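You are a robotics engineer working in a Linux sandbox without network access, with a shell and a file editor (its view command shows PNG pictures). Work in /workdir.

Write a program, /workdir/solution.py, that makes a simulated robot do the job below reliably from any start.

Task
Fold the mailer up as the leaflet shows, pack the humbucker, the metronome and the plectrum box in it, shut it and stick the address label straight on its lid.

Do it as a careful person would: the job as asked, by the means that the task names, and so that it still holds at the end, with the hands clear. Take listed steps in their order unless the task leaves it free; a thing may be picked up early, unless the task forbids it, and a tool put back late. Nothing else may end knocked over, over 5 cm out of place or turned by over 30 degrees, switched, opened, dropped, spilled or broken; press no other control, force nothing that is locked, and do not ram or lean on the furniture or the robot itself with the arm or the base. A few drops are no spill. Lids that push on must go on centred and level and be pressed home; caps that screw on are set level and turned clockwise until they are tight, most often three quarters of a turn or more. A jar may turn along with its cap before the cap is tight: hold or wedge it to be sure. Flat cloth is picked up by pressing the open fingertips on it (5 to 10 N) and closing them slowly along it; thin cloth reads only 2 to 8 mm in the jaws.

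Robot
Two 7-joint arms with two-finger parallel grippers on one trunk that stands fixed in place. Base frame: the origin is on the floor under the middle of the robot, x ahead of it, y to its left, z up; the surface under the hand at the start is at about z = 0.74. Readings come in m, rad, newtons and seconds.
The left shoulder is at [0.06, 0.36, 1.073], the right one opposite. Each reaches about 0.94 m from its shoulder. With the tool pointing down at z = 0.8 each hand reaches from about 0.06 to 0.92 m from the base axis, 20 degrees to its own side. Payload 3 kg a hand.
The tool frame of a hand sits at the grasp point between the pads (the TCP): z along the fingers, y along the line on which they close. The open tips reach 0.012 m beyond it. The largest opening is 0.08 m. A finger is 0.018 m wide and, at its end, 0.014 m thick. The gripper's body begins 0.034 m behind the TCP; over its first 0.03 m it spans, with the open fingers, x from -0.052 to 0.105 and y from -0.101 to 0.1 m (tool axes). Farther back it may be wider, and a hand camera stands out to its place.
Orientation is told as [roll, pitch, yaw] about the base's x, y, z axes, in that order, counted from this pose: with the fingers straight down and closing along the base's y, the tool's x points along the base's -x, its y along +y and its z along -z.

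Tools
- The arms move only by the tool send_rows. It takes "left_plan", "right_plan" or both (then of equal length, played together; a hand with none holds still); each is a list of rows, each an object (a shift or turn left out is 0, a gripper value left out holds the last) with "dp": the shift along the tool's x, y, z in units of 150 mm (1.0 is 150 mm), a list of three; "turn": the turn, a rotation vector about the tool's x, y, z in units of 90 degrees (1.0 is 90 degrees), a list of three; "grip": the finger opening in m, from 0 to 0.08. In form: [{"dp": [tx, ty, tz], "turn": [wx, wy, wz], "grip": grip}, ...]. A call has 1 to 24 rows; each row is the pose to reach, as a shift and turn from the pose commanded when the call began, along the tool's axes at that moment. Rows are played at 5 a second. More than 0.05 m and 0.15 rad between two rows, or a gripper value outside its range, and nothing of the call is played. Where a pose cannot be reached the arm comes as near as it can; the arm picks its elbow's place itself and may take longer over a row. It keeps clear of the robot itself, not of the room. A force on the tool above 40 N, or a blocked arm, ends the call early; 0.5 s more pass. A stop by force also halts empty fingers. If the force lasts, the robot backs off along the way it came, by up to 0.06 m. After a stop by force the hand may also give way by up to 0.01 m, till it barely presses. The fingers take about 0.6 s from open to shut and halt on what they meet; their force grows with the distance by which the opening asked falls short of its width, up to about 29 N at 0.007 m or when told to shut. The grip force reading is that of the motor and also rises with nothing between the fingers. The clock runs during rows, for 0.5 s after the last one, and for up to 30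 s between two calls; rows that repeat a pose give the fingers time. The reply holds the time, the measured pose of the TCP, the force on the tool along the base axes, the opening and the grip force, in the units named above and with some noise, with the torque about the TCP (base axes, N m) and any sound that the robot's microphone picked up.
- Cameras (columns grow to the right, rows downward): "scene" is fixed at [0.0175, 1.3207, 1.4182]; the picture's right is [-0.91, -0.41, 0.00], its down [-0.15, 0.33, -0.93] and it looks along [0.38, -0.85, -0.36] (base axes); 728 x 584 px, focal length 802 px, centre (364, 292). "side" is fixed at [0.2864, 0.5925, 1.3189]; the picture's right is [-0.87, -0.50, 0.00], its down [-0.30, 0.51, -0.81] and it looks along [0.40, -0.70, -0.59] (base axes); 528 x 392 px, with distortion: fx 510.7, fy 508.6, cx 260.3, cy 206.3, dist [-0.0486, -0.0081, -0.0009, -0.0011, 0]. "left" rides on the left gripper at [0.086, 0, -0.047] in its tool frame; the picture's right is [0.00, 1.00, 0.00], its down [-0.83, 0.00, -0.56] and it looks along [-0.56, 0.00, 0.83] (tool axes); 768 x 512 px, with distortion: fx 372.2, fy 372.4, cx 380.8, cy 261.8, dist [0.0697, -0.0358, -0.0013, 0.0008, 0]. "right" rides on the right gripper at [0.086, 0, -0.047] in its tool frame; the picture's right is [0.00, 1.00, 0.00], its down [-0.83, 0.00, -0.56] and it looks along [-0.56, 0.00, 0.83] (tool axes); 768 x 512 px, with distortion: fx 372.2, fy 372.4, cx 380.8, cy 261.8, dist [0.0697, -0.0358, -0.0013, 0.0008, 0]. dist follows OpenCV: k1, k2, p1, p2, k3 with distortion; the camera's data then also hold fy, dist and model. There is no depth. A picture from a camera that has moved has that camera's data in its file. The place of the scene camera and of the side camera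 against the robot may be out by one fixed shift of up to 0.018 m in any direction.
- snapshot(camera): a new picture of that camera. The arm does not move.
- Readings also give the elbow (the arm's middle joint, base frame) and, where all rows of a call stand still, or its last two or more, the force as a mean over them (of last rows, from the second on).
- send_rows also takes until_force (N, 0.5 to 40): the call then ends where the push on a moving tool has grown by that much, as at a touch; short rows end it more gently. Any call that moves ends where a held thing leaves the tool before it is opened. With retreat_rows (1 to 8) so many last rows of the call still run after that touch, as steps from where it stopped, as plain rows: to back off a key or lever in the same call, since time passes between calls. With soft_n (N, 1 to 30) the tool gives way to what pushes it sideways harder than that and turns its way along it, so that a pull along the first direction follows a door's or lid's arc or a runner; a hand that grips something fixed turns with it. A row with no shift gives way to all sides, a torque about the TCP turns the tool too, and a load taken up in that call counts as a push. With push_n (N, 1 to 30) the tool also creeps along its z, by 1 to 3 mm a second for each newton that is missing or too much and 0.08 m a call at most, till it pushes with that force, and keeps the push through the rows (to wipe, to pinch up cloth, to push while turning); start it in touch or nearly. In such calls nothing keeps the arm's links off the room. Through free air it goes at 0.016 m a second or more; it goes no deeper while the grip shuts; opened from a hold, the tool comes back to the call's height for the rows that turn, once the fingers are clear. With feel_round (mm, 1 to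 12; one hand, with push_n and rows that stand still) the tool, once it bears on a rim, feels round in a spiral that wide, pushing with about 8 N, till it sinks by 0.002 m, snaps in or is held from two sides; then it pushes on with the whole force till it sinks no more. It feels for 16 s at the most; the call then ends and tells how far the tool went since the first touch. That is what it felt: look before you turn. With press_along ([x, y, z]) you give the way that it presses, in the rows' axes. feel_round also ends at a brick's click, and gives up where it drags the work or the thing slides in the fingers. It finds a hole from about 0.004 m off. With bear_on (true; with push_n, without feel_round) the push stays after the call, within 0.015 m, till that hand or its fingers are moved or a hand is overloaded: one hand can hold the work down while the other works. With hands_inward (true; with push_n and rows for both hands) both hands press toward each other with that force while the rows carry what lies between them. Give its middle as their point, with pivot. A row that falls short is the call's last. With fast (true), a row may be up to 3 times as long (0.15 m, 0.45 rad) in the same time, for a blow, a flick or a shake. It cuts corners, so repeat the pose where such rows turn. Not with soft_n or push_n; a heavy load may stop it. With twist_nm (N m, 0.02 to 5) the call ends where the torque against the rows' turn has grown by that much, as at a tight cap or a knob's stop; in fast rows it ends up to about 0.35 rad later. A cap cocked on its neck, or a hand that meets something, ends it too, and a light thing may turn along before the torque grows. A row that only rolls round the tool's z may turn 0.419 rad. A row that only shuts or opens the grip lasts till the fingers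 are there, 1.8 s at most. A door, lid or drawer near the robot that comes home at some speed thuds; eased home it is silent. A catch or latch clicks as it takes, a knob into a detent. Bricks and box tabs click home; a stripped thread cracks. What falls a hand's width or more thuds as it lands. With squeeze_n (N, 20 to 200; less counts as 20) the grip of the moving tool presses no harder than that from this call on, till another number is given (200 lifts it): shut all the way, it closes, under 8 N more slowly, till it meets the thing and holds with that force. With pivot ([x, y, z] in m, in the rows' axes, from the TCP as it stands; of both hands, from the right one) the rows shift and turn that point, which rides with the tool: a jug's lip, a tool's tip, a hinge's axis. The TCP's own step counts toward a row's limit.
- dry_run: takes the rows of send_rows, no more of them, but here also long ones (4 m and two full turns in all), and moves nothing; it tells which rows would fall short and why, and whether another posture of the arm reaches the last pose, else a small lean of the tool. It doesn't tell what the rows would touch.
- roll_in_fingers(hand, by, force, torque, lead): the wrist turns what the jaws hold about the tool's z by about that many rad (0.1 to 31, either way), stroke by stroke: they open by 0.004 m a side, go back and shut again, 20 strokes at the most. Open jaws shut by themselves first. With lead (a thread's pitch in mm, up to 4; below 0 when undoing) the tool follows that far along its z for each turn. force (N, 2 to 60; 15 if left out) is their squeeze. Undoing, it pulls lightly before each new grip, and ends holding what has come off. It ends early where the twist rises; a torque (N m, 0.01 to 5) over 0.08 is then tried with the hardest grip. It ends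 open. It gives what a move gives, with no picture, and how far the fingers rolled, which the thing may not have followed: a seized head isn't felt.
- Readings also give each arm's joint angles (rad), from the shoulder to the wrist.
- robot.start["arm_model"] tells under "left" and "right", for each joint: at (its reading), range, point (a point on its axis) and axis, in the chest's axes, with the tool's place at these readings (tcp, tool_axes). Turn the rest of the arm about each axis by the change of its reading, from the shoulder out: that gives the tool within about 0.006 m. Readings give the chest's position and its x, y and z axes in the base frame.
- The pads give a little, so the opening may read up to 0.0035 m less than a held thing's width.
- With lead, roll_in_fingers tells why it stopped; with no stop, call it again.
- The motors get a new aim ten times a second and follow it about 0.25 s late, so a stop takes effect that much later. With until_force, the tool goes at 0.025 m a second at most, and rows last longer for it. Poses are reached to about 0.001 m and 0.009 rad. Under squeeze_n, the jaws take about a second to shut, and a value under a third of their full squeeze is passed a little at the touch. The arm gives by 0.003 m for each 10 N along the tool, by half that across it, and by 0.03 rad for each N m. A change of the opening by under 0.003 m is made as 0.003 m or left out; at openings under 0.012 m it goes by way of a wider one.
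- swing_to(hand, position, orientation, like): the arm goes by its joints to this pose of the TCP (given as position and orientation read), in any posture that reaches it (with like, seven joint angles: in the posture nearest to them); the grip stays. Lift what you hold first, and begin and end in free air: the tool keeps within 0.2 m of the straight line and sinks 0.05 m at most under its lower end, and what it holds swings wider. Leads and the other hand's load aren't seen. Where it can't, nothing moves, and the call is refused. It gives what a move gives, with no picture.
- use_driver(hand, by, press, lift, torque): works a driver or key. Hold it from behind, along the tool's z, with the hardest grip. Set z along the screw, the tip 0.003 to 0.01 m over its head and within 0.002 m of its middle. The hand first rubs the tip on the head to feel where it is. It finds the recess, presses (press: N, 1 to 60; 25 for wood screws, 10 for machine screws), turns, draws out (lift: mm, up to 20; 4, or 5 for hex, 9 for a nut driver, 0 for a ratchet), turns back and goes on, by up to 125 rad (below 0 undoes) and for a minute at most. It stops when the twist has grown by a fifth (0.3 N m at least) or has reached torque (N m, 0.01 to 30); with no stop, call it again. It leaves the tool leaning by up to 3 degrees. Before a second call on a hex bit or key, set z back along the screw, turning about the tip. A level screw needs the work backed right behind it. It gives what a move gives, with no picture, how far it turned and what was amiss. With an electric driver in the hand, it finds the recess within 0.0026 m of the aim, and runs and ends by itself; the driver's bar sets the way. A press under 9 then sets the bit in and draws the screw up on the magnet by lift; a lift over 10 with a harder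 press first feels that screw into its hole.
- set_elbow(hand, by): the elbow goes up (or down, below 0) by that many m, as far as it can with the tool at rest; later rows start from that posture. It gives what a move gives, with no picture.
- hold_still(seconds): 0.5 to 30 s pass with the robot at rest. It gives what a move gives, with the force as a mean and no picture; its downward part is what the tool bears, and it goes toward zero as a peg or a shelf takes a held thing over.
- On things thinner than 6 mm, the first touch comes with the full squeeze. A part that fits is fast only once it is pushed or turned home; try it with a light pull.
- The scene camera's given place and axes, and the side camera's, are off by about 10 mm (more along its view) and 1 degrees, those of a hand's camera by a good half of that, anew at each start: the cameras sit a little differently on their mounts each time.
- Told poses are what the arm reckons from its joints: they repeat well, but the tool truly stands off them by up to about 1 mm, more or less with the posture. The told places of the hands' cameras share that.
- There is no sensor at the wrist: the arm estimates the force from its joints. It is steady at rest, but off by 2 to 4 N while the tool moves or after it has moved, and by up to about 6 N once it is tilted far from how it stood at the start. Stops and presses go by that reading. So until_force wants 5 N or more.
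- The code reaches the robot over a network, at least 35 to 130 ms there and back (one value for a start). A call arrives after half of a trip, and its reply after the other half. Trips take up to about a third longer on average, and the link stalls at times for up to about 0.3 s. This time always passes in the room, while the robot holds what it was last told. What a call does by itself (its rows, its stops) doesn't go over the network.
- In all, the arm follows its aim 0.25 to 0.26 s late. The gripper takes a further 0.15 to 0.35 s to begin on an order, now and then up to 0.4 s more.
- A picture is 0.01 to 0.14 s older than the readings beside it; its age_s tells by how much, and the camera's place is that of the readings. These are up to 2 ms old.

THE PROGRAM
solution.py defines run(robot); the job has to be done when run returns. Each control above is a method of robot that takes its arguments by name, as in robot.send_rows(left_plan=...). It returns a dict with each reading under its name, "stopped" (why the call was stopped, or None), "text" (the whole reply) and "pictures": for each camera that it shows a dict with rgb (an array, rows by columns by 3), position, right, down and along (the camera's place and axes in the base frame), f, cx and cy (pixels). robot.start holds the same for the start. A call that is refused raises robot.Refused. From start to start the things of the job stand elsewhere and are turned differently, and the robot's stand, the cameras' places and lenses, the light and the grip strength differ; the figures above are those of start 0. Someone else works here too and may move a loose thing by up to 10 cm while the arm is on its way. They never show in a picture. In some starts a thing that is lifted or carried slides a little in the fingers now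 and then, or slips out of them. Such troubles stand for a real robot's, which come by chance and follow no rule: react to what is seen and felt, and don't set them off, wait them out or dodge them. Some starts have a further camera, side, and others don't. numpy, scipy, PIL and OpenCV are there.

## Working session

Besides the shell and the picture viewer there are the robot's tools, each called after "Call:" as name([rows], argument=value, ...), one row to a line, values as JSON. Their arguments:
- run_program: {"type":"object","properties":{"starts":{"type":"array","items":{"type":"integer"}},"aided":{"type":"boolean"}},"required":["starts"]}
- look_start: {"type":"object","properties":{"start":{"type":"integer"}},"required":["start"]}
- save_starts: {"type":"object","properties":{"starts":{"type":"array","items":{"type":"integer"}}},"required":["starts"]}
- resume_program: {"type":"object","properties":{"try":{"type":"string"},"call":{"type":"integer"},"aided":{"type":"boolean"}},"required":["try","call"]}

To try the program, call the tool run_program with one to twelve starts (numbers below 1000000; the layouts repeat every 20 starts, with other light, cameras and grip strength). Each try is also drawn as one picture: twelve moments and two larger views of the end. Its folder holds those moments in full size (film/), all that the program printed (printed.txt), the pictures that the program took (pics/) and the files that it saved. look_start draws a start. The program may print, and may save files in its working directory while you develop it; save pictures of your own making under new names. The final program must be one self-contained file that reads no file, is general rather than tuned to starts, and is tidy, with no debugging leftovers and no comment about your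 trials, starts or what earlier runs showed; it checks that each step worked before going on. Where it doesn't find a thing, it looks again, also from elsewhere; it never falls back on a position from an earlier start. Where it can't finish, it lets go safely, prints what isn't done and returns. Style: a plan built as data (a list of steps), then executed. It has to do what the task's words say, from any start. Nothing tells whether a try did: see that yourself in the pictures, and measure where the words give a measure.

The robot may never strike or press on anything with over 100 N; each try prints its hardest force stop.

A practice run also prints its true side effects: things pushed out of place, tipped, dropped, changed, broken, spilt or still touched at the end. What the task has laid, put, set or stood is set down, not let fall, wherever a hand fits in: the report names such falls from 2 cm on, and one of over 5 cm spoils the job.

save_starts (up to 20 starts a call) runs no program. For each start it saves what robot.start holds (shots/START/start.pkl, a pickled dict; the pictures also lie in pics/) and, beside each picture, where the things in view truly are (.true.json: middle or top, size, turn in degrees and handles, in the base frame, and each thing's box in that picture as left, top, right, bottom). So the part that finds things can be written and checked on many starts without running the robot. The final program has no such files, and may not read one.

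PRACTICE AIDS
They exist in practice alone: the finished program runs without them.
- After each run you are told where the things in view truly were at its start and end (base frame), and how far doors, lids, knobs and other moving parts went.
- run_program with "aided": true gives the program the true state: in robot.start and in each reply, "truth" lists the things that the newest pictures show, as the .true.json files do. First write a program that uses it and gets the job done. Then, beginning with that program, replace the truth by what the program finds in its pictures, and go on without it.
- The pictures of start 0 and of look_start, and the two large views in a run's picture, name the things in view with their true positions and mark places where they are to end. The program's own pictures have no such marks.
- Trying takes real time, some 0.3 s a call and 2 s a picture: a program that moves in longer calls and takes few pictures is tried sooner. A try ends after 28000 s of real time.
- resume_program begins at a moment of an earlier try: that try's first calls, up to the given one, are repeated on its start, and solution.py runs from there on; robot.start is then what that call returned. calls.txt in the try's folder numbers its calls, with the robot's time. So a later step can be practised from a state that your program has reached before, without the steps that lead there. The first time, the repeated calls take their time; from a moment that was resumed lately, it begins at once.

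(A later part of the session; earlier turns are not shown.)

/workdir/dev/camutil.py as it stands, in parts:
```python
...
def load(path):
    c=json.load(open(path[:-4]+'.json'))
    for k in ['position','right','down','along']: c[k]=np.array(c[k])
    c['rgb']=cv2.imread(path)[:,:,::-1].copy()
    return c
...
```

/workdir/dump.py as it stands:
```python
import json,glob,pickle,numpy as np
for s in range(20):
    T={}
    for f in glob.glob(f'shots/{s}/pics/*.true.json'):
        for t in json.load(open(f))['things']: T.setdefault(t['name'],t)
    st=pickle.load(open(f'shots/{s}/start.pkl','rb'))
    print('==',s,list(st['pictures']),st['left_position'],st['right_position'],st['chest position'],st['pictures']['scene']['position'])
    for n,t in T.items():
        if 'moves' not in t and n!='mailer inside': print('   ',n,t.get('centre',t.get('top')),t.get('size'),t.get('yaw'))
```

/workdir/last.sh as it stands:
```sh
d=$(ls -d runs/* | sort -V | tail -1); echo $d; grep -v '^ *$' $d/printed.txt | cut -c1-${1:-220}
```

```bash
cd /workdir; cat dev/e6.py; cat dev/camutil.py; cat dev/mont.py; python3 dump.py
```

```text
def run(robot):
    b=Bot(robot)
    O=V(0.521,-0.018,0.74); M=rz(-91.45)
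    W=lambda u,v,z: O+M@V(u,v,z)/1000
    b.swing('left',[0.40,0.35,1.0],DOWN)
    b.grip('left',0)
    Rr=rz(-1.45)@ry(30)@DOWN
    b.to('right',W(60,-20,120),Rr,g=0.07)
    b.fine('right',W(60,-20,24))
    b.to('right',W(60,-20,10),until_force=6,step=0.001)
    b.to('right',push_n=25,bear_on=True); b.wait(1)
    Rl=rz(-1.45)@ry(-30)@DOWN
    b.to('left',W(-60,-140,100),Rl); 
    b.fine('left',W(-60,-130,-10)); b.snap('left')
    def tcp(ang,r=42):
        a=d2r(ang); v=-51.5-r*math.cos(a)-1.5*math.sin(a); z=1.5+r*math.sin(a)-1.5*math.cos(a)
        return W(-60,v,z)-Rl@V(-0.009,0,0.012)
    for a,r in [(-20,50),(-10,46),(0,44),(10,42),(20,42),(30,42),(45,42),(60,42),(80,42)]:
        b.to('left',tcp(a,r),step=0.003); b.show(f'a {a}')
    b.by('left',[-0.05,0,0],step=0.005); b.show('off')
    b.lift('left',0.1); b.lift('right',0.1); O,M=truth_frame(b)
    Rr=M@rz(180)@DOWN
    b.to('right',W(185,0,100),Rr,g=0.065); b.fine('right',W(185,0,20))
    b.to('right',W(185,0,10),until_force=6,step=0.001)
    b.to('right',push_n=30,bear_on=True); b.wait(1); b.show('press')
    Rl=M@rz(90)@DOWN
    def tcp(ang,r=42):
        a=d2r(ang); v=-51.5-r*math.cos(a)-1.5*math.sin(a); z=1.5+r*math.sin(a)-1.5*math.cos(a)
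        if ang<90: v=-51.5-53*math.cos(a)-1.5*math.sin(a); z=1.5+r*math.sin(a)-5*math.cos(a)
        return W(0,v,z)-Rl@V(-0.009,0,0.012)
    def back(ang,r=42):
        a=d2r(ang); v=-51.5-r*math.cos(a)+1.5*math.sin(a); z=1.5+r*math.sin(a)+1.5*math.cos(a)
        if ang>90: v=-51.5-53*math.cos(a)+1.5*math.sin(a)
        return W(0,v,z)-Rl@V(0.009,0,0.012)
    b.to('left',tcp(25)+V(0,0,0.1),Rl,g=0.05); b.fine('left',tcp(25)); b.snap('left')
    def fwd(top,hold=0):
        b.to('left',tcp(25)+V(0,0,0.06)); b.to('left',tcp(25))
        b.move(left=[(tcp(a),Rl) for a in np.linspace(25,top,24)])
        if hold: b.wait(hold)
        b.show(f'at {top} {hold}')
        b.move(left=[(tcp(a),Rl) for a in np.linspace(top,25,24)]); b.show('    release')
        b.to('left',tcp(25)+V(0,0,0.06))
    def rev(low,hold=0):
        b.to('left',back(115)+V(0,0,0.04)); b.to('left',back(115))
        b.move(left=[(back(a),Rl) for a in np.linspace(115,low,24)])
        if hold: b.wait(hold)
        b.show(f'back at {low} {hold}')
        b.move(left=[(back(a),Rl) for a in np.linspace(low,115,24)]); b.show('    release')
        b.to('left',back(115)+V(0,0,0.04))
    fwd(100); fwd(100); fwd(100,30); fwd(140); fwd(140,30); fwd(150); fwd(160); fwd(170); fwd(177)
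    b.wait(30); b.show('wait')
    rev(75); rev(60); rev(45); rev(30); rev(5); fwd(90); fwd(120); fwd(150)
    pad()
import json,numpy as np,cv2
def load(path):
    c=json.load(open(path[:-4]+'.json'))
    for k in ['position','right','down','along']: c[k]=np.array(c[k])
    c['rgb']=cv2.imread(path)[:,:,::-1].copy()
    return c
def project(c,P):
    d=np.asarray(P,float)-c['position']
    z=d@c['along'];x=d@c['right']/z;y=d@c['down']/z
    if 'dist' in c:
        k1,k2,p1,p2,k3=c['dist'];r2=x*x+y*y
        g=1+k1*r2+k2*r2*r2+k3*r2**3
        x,y=x*g+2*p1*x*y+p2*(r2+2*x*x),y*g+p1*(r2+2*y*y)+2*p2*x*y
    return np.stack([c['f']*x+c['cx'],c.get('fy',c['f'])*y+c['cy']],-1)
def rect(c,o,ex,ey,xr,yr,res):
    xs=np.arange(xr[0],xr[1],res);ys=np.arange(yr[1],yr[0],-res)
    X,Y=np.meshgrid(xs,ys)
    P=np.array(o)+X[...,None]*ex+Y[...,None]*ey
    uv=project(c,P).astype(np.float32)
    return cv2.remap(c['rgb'],uv[...,0],uv[...,1],cv2.INTER_CUBIC)
import cv2,numpy as np,sys,glob
# usage: mont.py out cols scale files...
out,cols,sc=sys.argv[1],int(sys.argv[2]),float(sys.argv[3])
ims=[]
for f in sys.argv[4:]:
    im=cv2.imread(f)
    if f.endswith('_right.png') or f.endswith('_left.png'): im=im[::-1,::-1].copy()
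    im=cv2.resize(im,None,fx=sc,fy=sc,interpolation=cv2.INTER_AREA if sc<1 else cv2.INTER_CUBIC)
    cv2.putText(im,f.split('/')[-1][:-4],(4,16),0,0.5,(0,255,255),1)
    ims.append(im)
H=max(i.shape[0] for i in ims);W=max(i.shape[1] for i in ims)
rows=-(-len(ims)//cols)
M=np.zeros((rows*H,cols*W,3),np.uint8)
for k,i in enumerate(ims): M[k//cols*H:k//cols*H+i.shape[0],k%cols*W:k%cols*W+i.shape[1]]=i
cv2.imwrite(out,M)
== 0 ['scene', 'right', 'left', 'side'] [0.4737, 0.2251, 1.002] [0.5018, -0.2095, 1.0294] [0.0001, -0.0001, 1.073] [0.0175 1.3207 1.4182]
    mailer [0.604, -0.069, 0.741] [0.196, 0.103, 0.003] -31.0
    humbucker [0.671, 0.274, 0.75] [0.084, 0.038, 0.021] 178.0
    metronome [0.529, 0.202, 0.749] [0.064, 0.04, 0.018] 23.0
    plectrum box [0.819, 0.191, 0.749] [0.05, 0.038, 0.018] 36.0
    address label [0.628, -0.329, 0.816] [0.08, 0.06, 0.0] -107.0
    label feeder [0.679, -0.345, 0.777] [0.12, 0.118, 0.075] -107.0
== 1 ['scene', 'right', 'left', 'side'] [0.5561, 0.3925, 0.9852] [0.6015, -0.1826, 1.0581] [-0.0001, -0.0002, 1.0729] [0.1931 0.7463 1.0664]
    mailer [0.521, -0.018, 0.741] [0.196, 0.103, 0.003] -91.0
    humbucker [0.586, 0.333, 0.75] [0.084, 0.038, 0.021] 125.0
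    metronome [0.635, 0.217, 0.749] [0.064, 0.04, 0.018] 26.0
    plectrum box [0.737, 0.342, 0.749] [0.05, 0.038, 0.018] 141.0
    address label [0.647, -0.33, 0.816] [0.08, 0.06, 0.0] -109.0
    power lead [0.575, 0.472, 0.742] None None
    power plug [0.687, 0.451, 0.745] [0.011, 0.011, 0.045] 90.0
    patch lead [0.573, 0.558, 0.743] None None
    patch plug [0.694, 0.537, 0.746] [0.013, 0.013, 0.071] 90.0
== 2 ['scene', 'right', 'left', 'side'] [0.5424, 0.2847, 0.9893] [0.5393, -0.1794, 1.0861] [-0.0, 0.0, 1.0731] [0.4391 0.8396 1.1522]
    mailer [0.535, -0.042, 0.741] [0.196, 0.103, 0.003] 113.0
    humbucker [0.409, 0.287, 0.75] [0.084, 0.038, 0.021] -94.0
    metronome [0.547, 0.25, 0.749] [0.064, 0.04, 0.018] -79.0
    plectrum box [0.701, 0.053, 0.749] [0.05, 0.038, 0.018] -112.0
    address label [0.676, -0.323, 0.816] [0.08, 0.06, 0.0] -82.0
    power plug [0.587, 0.351, 0.745] [0.011, 0.011, 0.045] 90.0
    power lead [0.475, 0.372, 0.742] None None
    patch plug [0.594, 0.437, 0.746] [0.013, 0.013, 0.071] 90.0
    patch lead [0.473, 0.459, 0.743] None None
== 3 ['scene', 'right', 'left', 'side'] [0.5121, 0.3208, 1.0511] [0.5574, -0.1863, 1.0816] [-0.0001, -0.0, 1.0729] [0.2141 0.7331 1.1285]
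    mailer [0.458, -0.036, 0.741] [0.196, 0.103, 0.003] -88.0
    humbucker [0.415, 0.229, 0.75] [0.084, 0.038, 0.021] -148.0
    metronome [0.59, 0.279, 0.749] [0.064, 0.04, 0.018] -172.0
    plectrum box [0.542, 0.18, 0.749] [0.05, 0.038, 0.018] 37.0
    address label [0.454, -0.343, 0.816] [0.08, 0.06, 0.0] -96.0
    power plug [0.537, 0.451, 0.745] [0.011, 0.011, 0.045] 90.0
    label feeder [0.506, -0.349, 0.777] [0.12, 0.118, 0.075] -96.0
    power lead [0.425, 0.472, 0.742] None None
== 4 ['scene', 'right', 'left', 'side'] [0.5754, 0.2612, 1.0269] [0.6096, -0.2525, 1.0475] [-0.0, 0.0, 1.0729] [0.0766 0.6295 1.2717]
    mailer [0.597, -0.07, 0.741] [0.196, 0.103, 0.003] 40.0
    humbucker [0.501, 0.316, 0.75] [0.084, 0.038, 0.021] -64.0
    metronome [0.687, 0.213, 0.749] [0.064, 0.04, 0.018] -113.0
    plectrum box [0.584, 0.261, 0.749] [0.05, 0.038, 0.018] 143.0
    address label [0.523, -0.366, 0.816] [0.08, 0.06, 0.0] -119.0
    label feeder [0.569, -0.392, 0.777] [0.12, 0.118, 0.075] -119.0
    power plug [0.637, 0.401, 0.745] [0.011, 0.011, 0.045] 90.0
    power lead [0.525, 0.422, 0.742] None None
== 5 ['scene', 'right', 'left', 'side'] [0.5636, 0.1985, 1.0178] [0.5803, -0.2983, 1.0365] [-0.0001, -0.0001, 1.0728] [0.1844 0.7795 1.0899]
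    mailer [0.435, -0.168, 0.741] [0.196, 0.103, 0.003] -80.0
    humbucker [0.404, 0.271, 0.75] [0.084, 0.038, 0.021] 83.0
    metronome [0.59, 0.141, 0.749] [0.064, 0.04, 0.018] 119.0
    plectrum box [0.439, 0.181, 0.749] [0.05, 0.038, 0.018] -26.0
    address label [0.362, -0.435, 0.816] [0.08, 0.06, 0.0] -105.0
    power plug [0.487, 0.351, 0.745] [0.011, 0.011, 0.045] 90.0
    label feeder [0.413, -0.449, 0.777] [0.12, 0.118, 0.075] -105.0
== 6 ['scene', 'right', 'left', 'side'] [0.4738, 0.3149, 1.0305] [0.6728, -0.118, 0.9824] [0.0001, 0.0001, 1.0729] [0.2638 1.2504 1.229 ]
    mailer [0.57, 0.076, 0.741] [0.196, 0.103, 0.003] 58.0
    humbucker [0.419, 0.393, 0.75] [0.084, 0.038, 0.021] -110.0
    metronome [0.507, 0.34, 0.749] [0.064, 0.04, 0.018] -128.0
    plectrum box [0.61, 0.375, 0.749] [0.05, 0.038, 0.018] 12.0
    address label [0.483, -0.409, 0.816] [0.08, 0.06, 0.0] -61.0
    leaflet [0.876, 0.048, 0.873] [0.42, 0.193, 0.265] -99.0
    power lead [0.475, 0.472, 0.742] None None
== 7 ['scene', 'right', 'left', 'side'] [0.5297, 0.2847, 0.9823] [0.4939, -0.1865, 1.0158] [-0.0001, -0.0001, 1.0733] [0.1094 0.7217 1.1645]
    mailer [0.446, -0.117, 0.741] [0.196, 0.103, 0.003] -113.0
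    humbucker [0.549, 0.197, 0.75] [0.084, 0.038, 0.021] 87.0
    metronome [0.435, 0.356, 0.749] [0.064, 0.04, 0.018] 5.0
    plectrum box [0.611, 0.312, 0.749] [0.05, 0.038, 0.018] -25.0
    address label [0.581, -0.386, 0.816] [0.08, 0.06, 0.0] -61.0
    power plug [0.537, 0.401, 0.745] [0.011, 0.011, 0.045] 90.0
    power lead [0.425, 0.422, 0.742] None None
    patch plug [0.544, 0.487, 0.746] [0.013, 0.013, 0.071] 90.0
== 8 ['scene', 'right', 'left', 'side'] [0.5157, 0.2567, 1.0782] [0.531, -0.2409, 1.0755] [0.0, 0.0, 1.0731] [0.3716 0.7385 1.2425]
    mailer [0.582, -0.035, 0.741] [0.196, 0.103, 0.003] -98.0
    humbucker [0.574, 0.282, 0.75] [0.084, 0.038, 0.021] -160.0
    metronome [0.74, 0.198, 0.749] [0.064, 0.04, 0.018] 95.0
    plectrum box [0.475, 0.195, 0.749] [0.05, 0.038, 0.018] -135.0
    address label [0.493, -0.454, 0.816] [0.08, 0.06, 0.0] -56.0
    label feeder [0.537, -0.424, 0.777] [0.12, 0.118, 0.075] -56.0
    power lead [0.525, 0.422, 0.742] None None
== 9 ['scene', 'right', 'left', 'side'] [0.5742, 0.2696, 1.0781] [0.5038, -0.1924, 0.9819] [0.0, 0.0001, 1.0731] [0.3318 0.7356 1.2541]
    mailer [0.509, -0.061, 0.741] [0.196, 0.103, 0.003] 40.0
    humbucker [0.526, 0.279, 0.75] [0.084, 0.038, 0.021] -17.0
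    metronome [0.417, 0.269, 0.749] [0.064, 0.04, 0.018] -151.0
    plectrum box [0.742, 0.317, 0.749] [0.05, 0.038, 0.018] -160.0
    address label [0.631, -0.321, 0.816] [0.08, 0.06, 0.0] -90.0
    label feeder [0.684, -0.321, 0.777] [0.12, 0.118, 0.075] -90.0
== 10 ['scene', 'right', 'left', 'side'] [0.5289, 0.3448, 1.0834] [0.5846, -0.143, 1.0285] [0.0003, -0.0, 1.0729] [0.3626 0.8027 1.0415]
    mailer [0.551, -0.023, 0.741] [0.196, 0.103, 0.003] -122.0
    humbucker [0.472, 0.196, 0.75] [0.084, 0.038, 0.021] 29.0
    metronome [0.501, 0.335, 0.749] [0.064, 0.04, 0.018] 74.0
    plectrum box [0.65, 0.274, 0.749] [0.05, 0.038, 0.018] -156.0
    address label [0.629, -0.36, 0.816] [0.08, 0.06, 0.0] -70.0
    label feeder [0.679, -0.342, 0.777] [0.12, 0.118, 0.075] -70.0
== 11 ['scene', 'right', 'left', 'side'] [0.5085, 0.279, 0.9761] [0.4797, -0.0751, 1.0282] [0.0002, -0.0001, 1.073] [-0.0823  1.0549  1.3118]
    mailer [0.375, 0.01, 0.741] [0.196, 0.103, 0.003] -116.0
    humbucker [0.59, 0.361, 0.75] [0.084, 0.038, 0.021] 70.0
    metronome [0.535, 0.266, 0.749] [0.064, 0.04, 0.018] -12.0
    plectrum box [0.439, 0.265, 0.749] [0.05, 0.038, 0.018] -18.0
    address label [0.543, -0.342, 0.816] [0.08, 0.06, 0.0] -123.0
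    power plug [0.487, 0.451, 0.745] [0.011, 0.011, 0.045] 90.0
== 12 ['scene', 'right', 'left', 'side'] [0.6203, 0.2432, 1.0236] [0.6419, -0.2063, 0.9791] [0.0, -0.0002, 1.073] [0.2688 0.7799 1.0919]
    mailer [0.44, -0.079, 0.741] [0.196, 0.103, 0.003] -95.0
    humbucker [0.542, 0.253, 0.75] [0.084, 0.038, 0.021] -136.0
    metronome [0.426, 0.338, 0.749] [0.064, 0.04, 0.018] -162.0
    plectrum box [0.648, 0.252, 0.749] [0.05, 0.038, 0.018] 49.0
    address label [0.587, -0.417, 0.816] [0.08, 0.06, 0.0] -60.0
    label feeder [0.633, -0.391, 0.777] [0.12, 0.118, 0.075] -60.0
    leaflet [0.86, -0.06, 0.873] [0.42, 0.193, 0.265] -93.0
    power plug [0.587, 0.401, 0.745] [0.011, 0.011, 0.045] 90.0
== 13 ['scene', 'right', 'left', 'side'] [0.5043, 0.2746, 1.0005] [0.6354, -0.1933, 1.001] [0.0, -0.0001, 1.0731] [0.3253 0.7823 1.2232]
    mailer [0.514, 0.023, 0.741] [0.196, 0.103, 0.003] -116.0
    humbucker [0.411, 0.292, 0.75] [0.084, 0.038, 0.021] -28.0
    metronome [0.52, 0.319, 0.749] [0.064, 0.04, 0.018] -143.0
    plectrum box [0.693, 0.203, 0.749] [0.05, 0.038, 0.018] -66.0
    address label [0.588, -0.298, 0.816] [0.08, 0.06, 0.0] -106.0
    label feeder [0.639, -0.313, 0.777] [0.12, 0.118, 0.075] -106.0
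== 14 ['scene', 'right', 'left', 'side'] [0.466, 0.2605, 1.006] [0.5232, -0.1354, 1.0643] [0.0001, -0.0, 1.0729] [0.0649 0.6735 1.0781]
    mailer [0.583, -0.029, 0.741] [0.196, 0.103, 0.003] -86.0
    humbucker [0.738, 0.331, 0.75] [0.084, 0.038, 0.021] 18.0
    metronome [0.613, 0.271, 0.749] [0.064, 0.04, 0.018] -46.0
    plectrum box [0.704, 0.207, 0.749] [0.05, 0.038, 0.018] 161.0
    address label [0.591, -0.385, 0.816] [0.08, 0.06, 0.0] -107.0
== 15 ['scene', 'right', 'left', 'side'] [0.5918, 0.3539, 1.0011] [0.6308, -0.243, 0.9968] [0.0001, -0.0001, 1.0731] [0.066  1.1206 1.348 ]
    mailer [0.452, -0.063, 0.741] [0.196, 0.103, 0.003] 152.0
    humbucker [0.451, 0.24, 0.75] [0.084, 0.038, 0.021] 61.0
    metronome [0.569, 0.291, 0.749] [0.064, 0.04, 0.018] -45.0
    plectrum box [0.353, 0.323, 0.749] [0.05, 0.038, 0.018] 44.0
    address label [0.421, -0.349, 0.816] [0.08, 0.06, 0.0] -103.0
    leaflet [0.776, -0.106, 0.873] [0.42, 0.193, 0.265] -101.0
    power plug [0.487, 0.451, 0.745] [0.011, 0.011, 0.045] 90.0
    label feeder [0.473, -0.36, 0.777] [0.12, 0.118, 0.075] -103.0
== 16 ['scene', 'right', 'left', 'side'] [0.4637, 0.2939, 1.0699] [0.5316, -0.1277, 1.0208] [-0.0002, 0.0001, 1.073] [0.1977 0.8038 1.2013]
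    mailer [0.567, -0.014, 0.741] [0.196, 0.103, 0.003] 96.0
    humbucker [0.402, 0.231, 0.75] [0.084, 0.038, 0.021] -131.0
    metronome [0.55, 0.338, 0.749] [0.064, 0.04, 0.018] 68.0
    plectrum box [0.652, 0.234, 0.749] [0.05, 0.038, 0.018] -86.0
    address label [0.423, -0.272, 0.816] [0.08, 0.06, 0.0] -91.0
    label feeder [0.476, -0.273, 0.777] [0.12, 0.118, 0.075] -91.0
== 17 ['scene', 'right', 'left', 'side'] [0.5661, 0.3284, 0.9962] [0.5732, -0.214, 1.0132] [-0.0, -0.0002, 1.073] [0.1234 0.6678 1.1663]
    mailer [0.646, -0.034, 0.741] [0.196, 0.103, 0.003] 134.0
    humbucker [0.68, 0.312, 0.75] [0.084, 0.038, 0.021] 30.0
    metronome [0.712, 0.18, 0.749] [0.064, 0.04, 0.018] -88.0
    plectrum box [0.616, 0.187, 0.749] [0.05, 0.038, 0.018] -34.0
    address label [0.607, -0.364, 0.816] [0.08, 0.06, 0.0] -114.0
    power lead [0.575, 0.472, 0.742] None None
    power plug [0.687, 0.451, 0.745] [0.011, 0.011, 0.045] 90.0
    label feeder [0.655, -0.386, 0.777] [0.12, 0.118, 0.075] -114.0
== 18 ['scene', 'right', 'left', 'side'] [0.4248, 0.4097, 1.0123] [0.4833, -0.0448, 1.0277] [-0.0001, 0.0001, 1.0729] [0.135  0.8084 1.2815]
    mailer [0.435, 0.085, 0.741] [0.196, 0.103, 0.003] -160.0
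    humbucker [0.349, 0.23, 0.75] [0.084, 0.038, 0.021] -87.0
    metronome [0.416, 0.315, 0.749] [0.064, 0.04, 0.018] -84.0
    plectrum box [0.304, 0.37, 0.749] [0.05, 0.038, 0.018] 167.0
    address label [0.423, -0.335, 0.816] [0.08, 0.06, 0.0] -93.0
    power plug [0.487, 0.451, 0.745] [0.011, 0.011, 0.045] 90.0
    power lead [0.375, 0.472, 0.742] None None
    patch plug [0.494, 0.537, 0.746] [0.013, 0.013, 0.071] 90.0
    patch lead [0.373, 0.559, 0.743] None None
== 19 ['scene', 'right', 'left', 'side'] [0.4952, 0.3183, 1.0282] [0.6638, -0.1566, 0.9974] [0.0, 0.0, 1.0729] [0.0833 0.7906 1.0839]
    mailer [0.393, -0.012, 0.741] [0.196, 0.103, 0.003] -85.0
    humbucker [0.394, 0.328, 0.75] [0.084, 0.038, 0.021] 148.0
    metronome [0.555, 0.19, 0.749] [0.064, 0.04, 0.018] 11.0
    plectrum box [0.558, 0.278, 0.749] [0.05, 0.038, 0.018] -140.0
    address label [0.371, -0.398, 0.816] [0.08, 0.06, 0.0] -79.0
    leaflet [0.782, 0.07, 0.873] [0.42, 0.193, 0.265] -86.0
    power plug [0.487, 0.451, 0.745] [0.011, 0.011, 0.045] 90.0
    power lead [0.375, 0.472, 0.742] None None
```

View /workdir/start0/pics/000_scene.png

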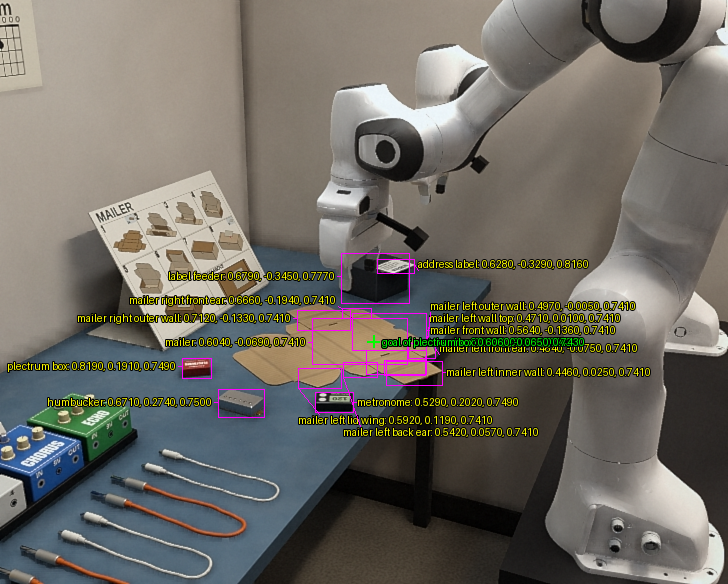

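View /workdir/start0/pics/000_right.png

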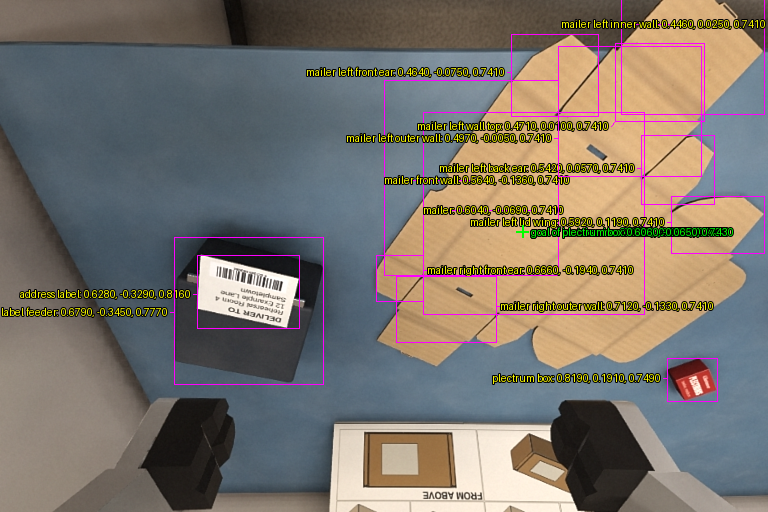

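```bash
cd /workdir; ls runs/011_start1 runs/011_start1/*/; ./last.sh; ls runs/003_start1/pics runs/002_start1/pics; python3 -c "
import json
for t in json.load(open('shots/1/pics/000_right.true.json'))['things']: print(t)
"
```

```text
runs/011_start1:
calls.txt
film
film.png
pics
printed.txt
solution.py

runs/011_start1/film/:
00_0s.png
01_17s.png
02_34s.png
03_47s.png
04_63s.png
05_84s.png
06_128s.png
07_185s.png
08_226s.png
09_276s.png
10_329s.png
11_371s.png

runs/011_start1/pics/:
000_left.json
000_left.png
000_right.json
000_right.png
000_scene.json
000_scene.png
000_side.json
000_side.png
016_left.json
016_left.png
045_left.json
045_left.png
runs/011_start1
[20.0] a -20:  | [0.521, -0.018, 0.741] -92.0 t0 | FL [-1.1, 0.2, 0.5] FR [3.9, -2.2, 25.9]
[21.3] a -10: FW=5 | [0.521, -0.018, 0.741] -92.0 t0 | FL [-2.2, 1.1, -1.3] FR [4.1, -2.2, 25.7]
[22.4] a 0: FW=12 | [0.521, -0.018, 0.741] -92.0 t0 | FL [-1.3, 0.7, -2.8] FR [4.1, -2.3, 25.6]
[23.6] a 10: FW=19 | [0.521, -0.017, 0.741] -92.0 t0 | FL [-3.8, 2.3, -3.5] FR [4.4, -1.7, 25.4]
[24.7] a 20: FW=27 | [0.521, -0.017, 0.741] -92.0 t0 | FL [-4.7, 2.1, -3.6] FR [4.7, -2.0, 25.2]
[25.8] a 30: FW=35 | [0.521, -0.017, 0.741] -92.0 t0 | FL [-4.1, 0.5, -3.2] FR [4.7, -1.7, 25.5]
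[27.2] a 45: FW=47 | [0.521, -0.017, 0.741] -92.0 t0 | FL [-4.2, 1.4, -1.5] FR [4.7, -1.7, 25.2]
[28.5] a 60: FW=58 | [0.521, -0.017, 0.741] -92.0 t0 | FL [-4.8, 3.0, -0.2] FR [4.6, -1.7, 25.3]
[30.0] a 80: FW=77 | [0.521, -0.017, 0.741] -92.0 t0 | FL [-7.3, 1.2, 0.8] FR [4.9, -1.0, 25.3]
[32.6] off: FW=36 | [0.521, -0.017, 0.741] -92.0 t0 | FL [0.8, 1.8, -0.8] FR [4.9, -1.6, 25.5]
[46.5] press: FW=36 | [0.52, -0.018, 0.742] -92.0 t0 | FL [0.7, 2.3, 0.1] FR [-7.0, -3.3, 31.3]
[57.6] at 100 0: FW=94 | [0.521, -0.018, 0.741] -92.0 t0 | FL [-7.6, 2.0, 0.3] FR [-5.5, -4.7, 30.7]
[62.9]     release: FW=47 | [0.521, -0.018, 0.742] -92.0 t0 | FL [0.3, 0.6, 2.4] FR [-5.6, -4.7, 30.4]
[70.9] at 100 0: FW=96 | [0.521, -0.018, 0.742] -92.0 t0 | FL [-4.0, 1.2, 0.8] FR [-4.8, -4.4, 30.7]
[76.2]     release: FW=50 | [0.521, -0.018, 0.742] -92.0 t0 | FL [0.0, 1.6, 1.6] FR [-5.1, -4.4, 30.9]
[114.7] at 100 30: FW=95 | [0.522, -0.017, 0.742] -92.0 t0 | FL [-2.7, 1.5, 0.9] FR [-3.7, -3.8, 30.4]
[120.0]     release: FW=56 | [0.522, -0.017, 0.742] -92.0 t0 | FL [1.6, 2.9, 1.4] FR [-3.8, -3.6, 30.1]
[128.0] at 140 0: FW=135 | [0.522, -0.017, 0.741] -92.0 t0 | FL [-4.2, -1.8, 5.3] FR [-3.4, -3.5, 30.4]
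[133.3]     release: FW=69 | [0.522, -0.017, 0.742] -92.0 t0 | FL [-0.6, 1.7, 0.5] FR [-3.5, -3.5, 30.0]
[171.8] at 140 30: FW=135 | [0.522, -0.017, 0.742] -92.0 t0 | FL [-0.7, 3.1, 4.9] FR [-2.4, -3.6, 29.7]
[177.3]     release: FW=80 | [0.522, -0.017, 0.742] -92.0 t0 | FL [0.5, 0.1, 3.1] FR [-2.7, -3.3, 29.7]
[185.2] at 150 0: FW=140 LFE=-5 RFE=-5 | [0.523, -0.017, 0.741] -92.0 t0 | FL [-7.5, 2.1, 13.0] FR [-1.3, -3.3, 28.9]
[190.6]     release: FW=82 | [0.523, -0.017, 0.742] -92.0 t0 | FL [-0.3, 0.6, 1.1] FR [-2.0, -3.4, 29.9]
[198.5] at 160 0: FW=143 LFE=-9 RFE=-9 | [0.524, -0.017, 0.741] -93.0 t0 | FL [-14.1, 9.1, 25.2] FR [-0.1, -3.5, 28.3]
[203.9]     release: FW=83 LFE=-2 RFE=-2 | [0.524, -0.017, 0.742] -93.0 t0 | FL [1.0, 1.0, 1.0] FR [-1.6, -3.1, 29.1]
   >> ['stopped in row 24 (left hand): the force on the tool passed its limit at 42 N (the readings are from after the stop); the commanded pose is now the measured one']
[212.0] at 170 0: FW=139 LFE=-5 RFE=-5 | [0.532, -0.019, 0.741] -94.0 t0 | FL [-0.8, 1.3, 6.9] FR [-1.1, -2.0, 4.5]
[217.6]     release: FW=84 LFE=-2 RFE=-2 | [0.533, -0.019, 0.742] -94.0 t0 | FL [0.4, 1.8, 0.4] FR [-1.8, -1.3, 5.6]
[225.6] at 177 0: FW=106 LFE=-2 RFE=-2 | [0.567, -0.03, 0.741] -103.0 t0 | FL [-1.6, 1.2, 5.3] FR [-0.1, -0.9, 4.7]
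[230.9]     release: FW=84 LFE=-2 RFE=-2 | [0.567, -0.03, 0.742] -103.0 t0 | FL [-0.1, 1.4, 0.4] FR [0.0, -0.9, 4.7]
[262.4] wait: FW=84 LFE=-2 RFE=-2 | [0.567, -0.03, 0.742] -103.0 t0 | FL [1.5, 0.2, 0.8] FR [0.3, -0.6, 4.3]
[270.0] back at 75 0: FW=67 LFE=-2 RFE=-2 | [0.576, -0.037, 0.742] -105.0 t0 | FL [-0.3, -2.1, 1.9] FR [0.4, -2.1, 3.6]
[275.3]     release: FW=81 LFE=-2 RFE=-2 | [0.576, -0.037, 0.742] -105.0 t0 | FL [0.9, 1.2, 0.8] FR [0.0, -1.7, 3.9]
[283.3] back at 60 0: FW=82 LFE=-2 RFE=-2 | [0.577, -0.037, 0.742] -105.0 t0 | FL [0.7, -0.4, -0.4] FR [-0.2, -1.4, 3.9]
[288.6]     release: FW=82 LFE=-2 RFE=-2 | [0.577, -0.037, 0.742] -105.0 t0 | FL [0.8, -0.1, 0.3] FR [0.1, -1.1, 4.0]
[296.6] back at 45 0: FW=82 LFE=-2 RFE=-2 | [0.577, -0.037, 0.742] -105.0 t0 | FL [2.2, 1.3, 0.2] FR [0.1, -1.0, 3.9]
[301.9]     release: FW=82 LFE=-2 RFE=-2 | [0.577, -0.037, 0.742] -105.0 t0 | FL [0.3, -0.6, -0.5] FR [0.1, -0.8, 3.9]
[310.0] back at 30 0: FW=82 LFE=-2 RFE=-2 | [0.577, -0.037, 0.742] -105.0 t0 | FL [-1.5, 1.2, 1.6] FR [0.3, -1.1, 3.8]
[315.3]     release: FW=82 LFE=-2 RFE=-2 | [0.577, -0.037, 0.742] -105.0 t0 | FL [-0.8, 2.5, 1.3] FR [-0.3, -1.3, 5.2]
[323.3] back at 5 0: FW=82 LFE=-2 RFE=-2 | [0.577, -0.037, 0.742] -105.0 t0 | FL [-0.8, 0.8, 0.7] FR [0.4, -0.9, 4.0]
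[328.6]     release: FW=82 LFE=-2 RFE=-2 | [0.577, -0.037, 0.742] -105.0 t0 | FL [0.3, 0.1, 0.0] FR [0.0, -1.3, 4.8]
[337.3] at 90 0: FW=82 LFE=-2 RFE=-2 | [0.576, -0.037, 0.742] -105.0 t0 | FL [-0.3, 2.0, 0.8] FR [0.2, -1.4, 4.2]
[342.7]     release: FW=82 LFE=-2 RFE=-2 | [0.576, -0.037, 0.742] -105.0 t0 | FL [1.1, 1.4, 1.6] FR [0.1, -1.5, 4.3]
[350.8] at 120 0: FW=82 LFE=-2 RFE=-2 | [0.576, -0.037, 0.742] -105.0 t0 | FL [0.6, 0.1, 1.1] FR [0.4, -1.3, 3.8]
[356.1]     release: FW=82 LFE=-2 RFE=-2 | [0.576, -0.037, 0.742] -105.0 t0 | FL [-0.9, 2.6, 3.2] FR [0.2, -1.7, 3.6]
[364.1] at 150 0: FW=82 LFE=-2 RFE=-2 | [0.576, -0.037, 0.742] -105.0 t0 | FL [-2.4, -0.6, 1.5] FR [0.0, -1.2, 4.4]
[369.4]     release: FW=82 LFE=-2 RFE=-2 | [0.576, -0.037, 0.742] -105.0 t0 | FL [0.2, 1.3, 1.1] FR [0.2, -1.2, 4.0]
runs/002_start1/pics:
000_left.json
000_left.png
000_right.json
000_right.png
000_scene.json
000_scene.png
000_side.json
000_side.png
003_right.json
003_right.png
006_right.json
006_right.png
008_right.json
008_right.png
011_right.json
011_right.png

runs/003_start1/pics:
000_left.json
000_left.png
000_right.json
000_right.png
000_scene.json
000_scene.png
000_side.json
000_side.png
003_right.json
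003_right.png
005_right.json
005_right.png
008_right.json
008_right.png
010_right.json
010_right.png
012_right.json
012_right.png
015_right.json
015_right.png
020_left.json
020_left.png
021_scene.json
021_scene.png
022_side.json
022_side.png
024_left.json
024_left.png
025_scene.json
025_scene.png
026_side.json
026_side.png
028_left.json
028_left.png
029_right.json
029_right.png
{'name': 'mailer', 'centre': [0.521, -0.018, 0.741], 'size': [0.196, 0.103, 0.003], 'yaw': -91.0, 'tilt': 0, 'foot_top_z': [0.74, 0.743], 'box': [444, -4, 702, 92]}
{'name': 'humbucker', 'centre': [0.586, 0.333, 0.75], 'size': [0.084, 0.038, 0.021], 'yaw': 125.0, 'tilt': 0, 'foot_top_z': [0.74, 0.761]}
{'name': 'mailer inside', 'top': [0.525, -0.018, 0.743], 'size': [0.152, 0.076], 'yaw': -91.0}
{'name': 'metronome', 'centre': [0.635, 0.217, 0.749], 'size': [0.064, 0.04, 0.018], 'yaw': 26.0, 'tilt': 0, 'foot_top_z': [0.74, 0.758], 'box': [754, 123, 779, 193]}
{'name': 'plectrum box', 'centre': [0.737, 0.342, 0.749], 'size': [0.05, 0.038, 0.018], 'yaw': 141.0, 'tilt': 0, 'foot_top_z': [0.74, 0.758]}
{'name': 'address label', 'centre': [0.647, -0.33, 0.816], 'size': [0.08, 0.06, 0.0], 'yaw': -109.0, 'tilt': 0, 'foot_top_z': [0.815, 0.816], 'box': [150, 148, 254, 238]}
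{'name': 'power lead', 'centre': [0.575, 0.472, 0.742], 'corners': [[0.495, 0.485, 0.742], [0.499, 0.456, 0.742], [0.666, 0.451, 0.745], [0.666, 0.493, 0.745]], 'top_z': 0.745}
{'name': 'power plug', 'centre': [0.687, 0.451, 0.745], 'size': [0.011, 0.011, 0.045], 'yaw': 90.0, 'tilt': 90, 'foot_top_z': [0.74, 0.751]}
{'name': 'power plug', 'centre': [0.687, 0.493, 0.745], 'size': [0.011, 0.011, 0.045], 'yaw': 90.0, 'tilt': 90, 'foot_top_z': [0.74, 0.751]}
{'name': 'patch lead', 'centre': [0.573, 0.558, 0.743], 'corners': [[0.498, 0.547, 0.743], [0.66, 0.537, 0.746], [0.66, 0.579, 0.746], [0.501, 0.573, 0.742]], 'top_z': 0.746}
{'name': 'patch plug', 'centre': [0.694, 0.537, 0.746], 'size': [0.013, 0.013, 0.071], 'yaw': 90.0, 'tilt': 90, 'foot_top_z': [0.74, 0.753]}
{'name': 'mailer right back ear', 'centre': [0.594, -0.137, 0.741], 'handles': [[0.59, -0.154, 0.741]], 'moves': 'turns', 'axis': [-1.0, 0.03, 0.0], 'pivot': [0.597, -0.115, 0.741], 'now': 0.0, 'shut_open': [90.0, 0.0], 'box': [393, 86, 447, 142]}
{'name': 'mailer right wall top', 'centre': [0.517, -0.172, 0.741], 'moves': 'turns', 'axis': [-1.0, 0.03, 0.0], 'pivot': [0.517, -0.169, 0.741], 'now': 0.0, 'shut_open': [90.0, 0.0], 'box': [378, -2, 388, 80]}
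{'name': 'mailer right inner wall', 'centre': [0.516, -0.201, 0.741], 'handles': [[0.516, -0.22, 0.741]], 'moves': 'turns', 'axis': [-1.0, 0.03, 0.0], 'pivot': [0.517, -0.176, 0.741], 'now': 0.0, 'shut_open': [90.0, 0.0], 'box': [313, -2, 380, 79]}
{'name': 'mailer right lid wing', 'centre': [0.673, -0.128, 0.741], 'handles': [[0.684, -0.145, 0.741]], 'moves': 'turns', 'axis': [-1.0, 0.03, 0.0], 'pivot': [0.671, -0.109, 0.741], 'now': 0.0, 'shut_open': [90.0, 0.0], 'box': [399, 147, 448, 227]}
{'name': 'patch plug', 'centre': [0.694, 0.579, 0.746], 'size': [0.013, 0.013, 0.071], 'yaw': 90.0, 'tilt': 90, 'foot_top_z': [0.74, 0.753]}
```

```bash
cd /workdir; python3 dev/mont.py v/a.png 2 1 runs/003_start1/pics/0{03,05,08,10,12,15}_right.png
```

```text
(no output)
```

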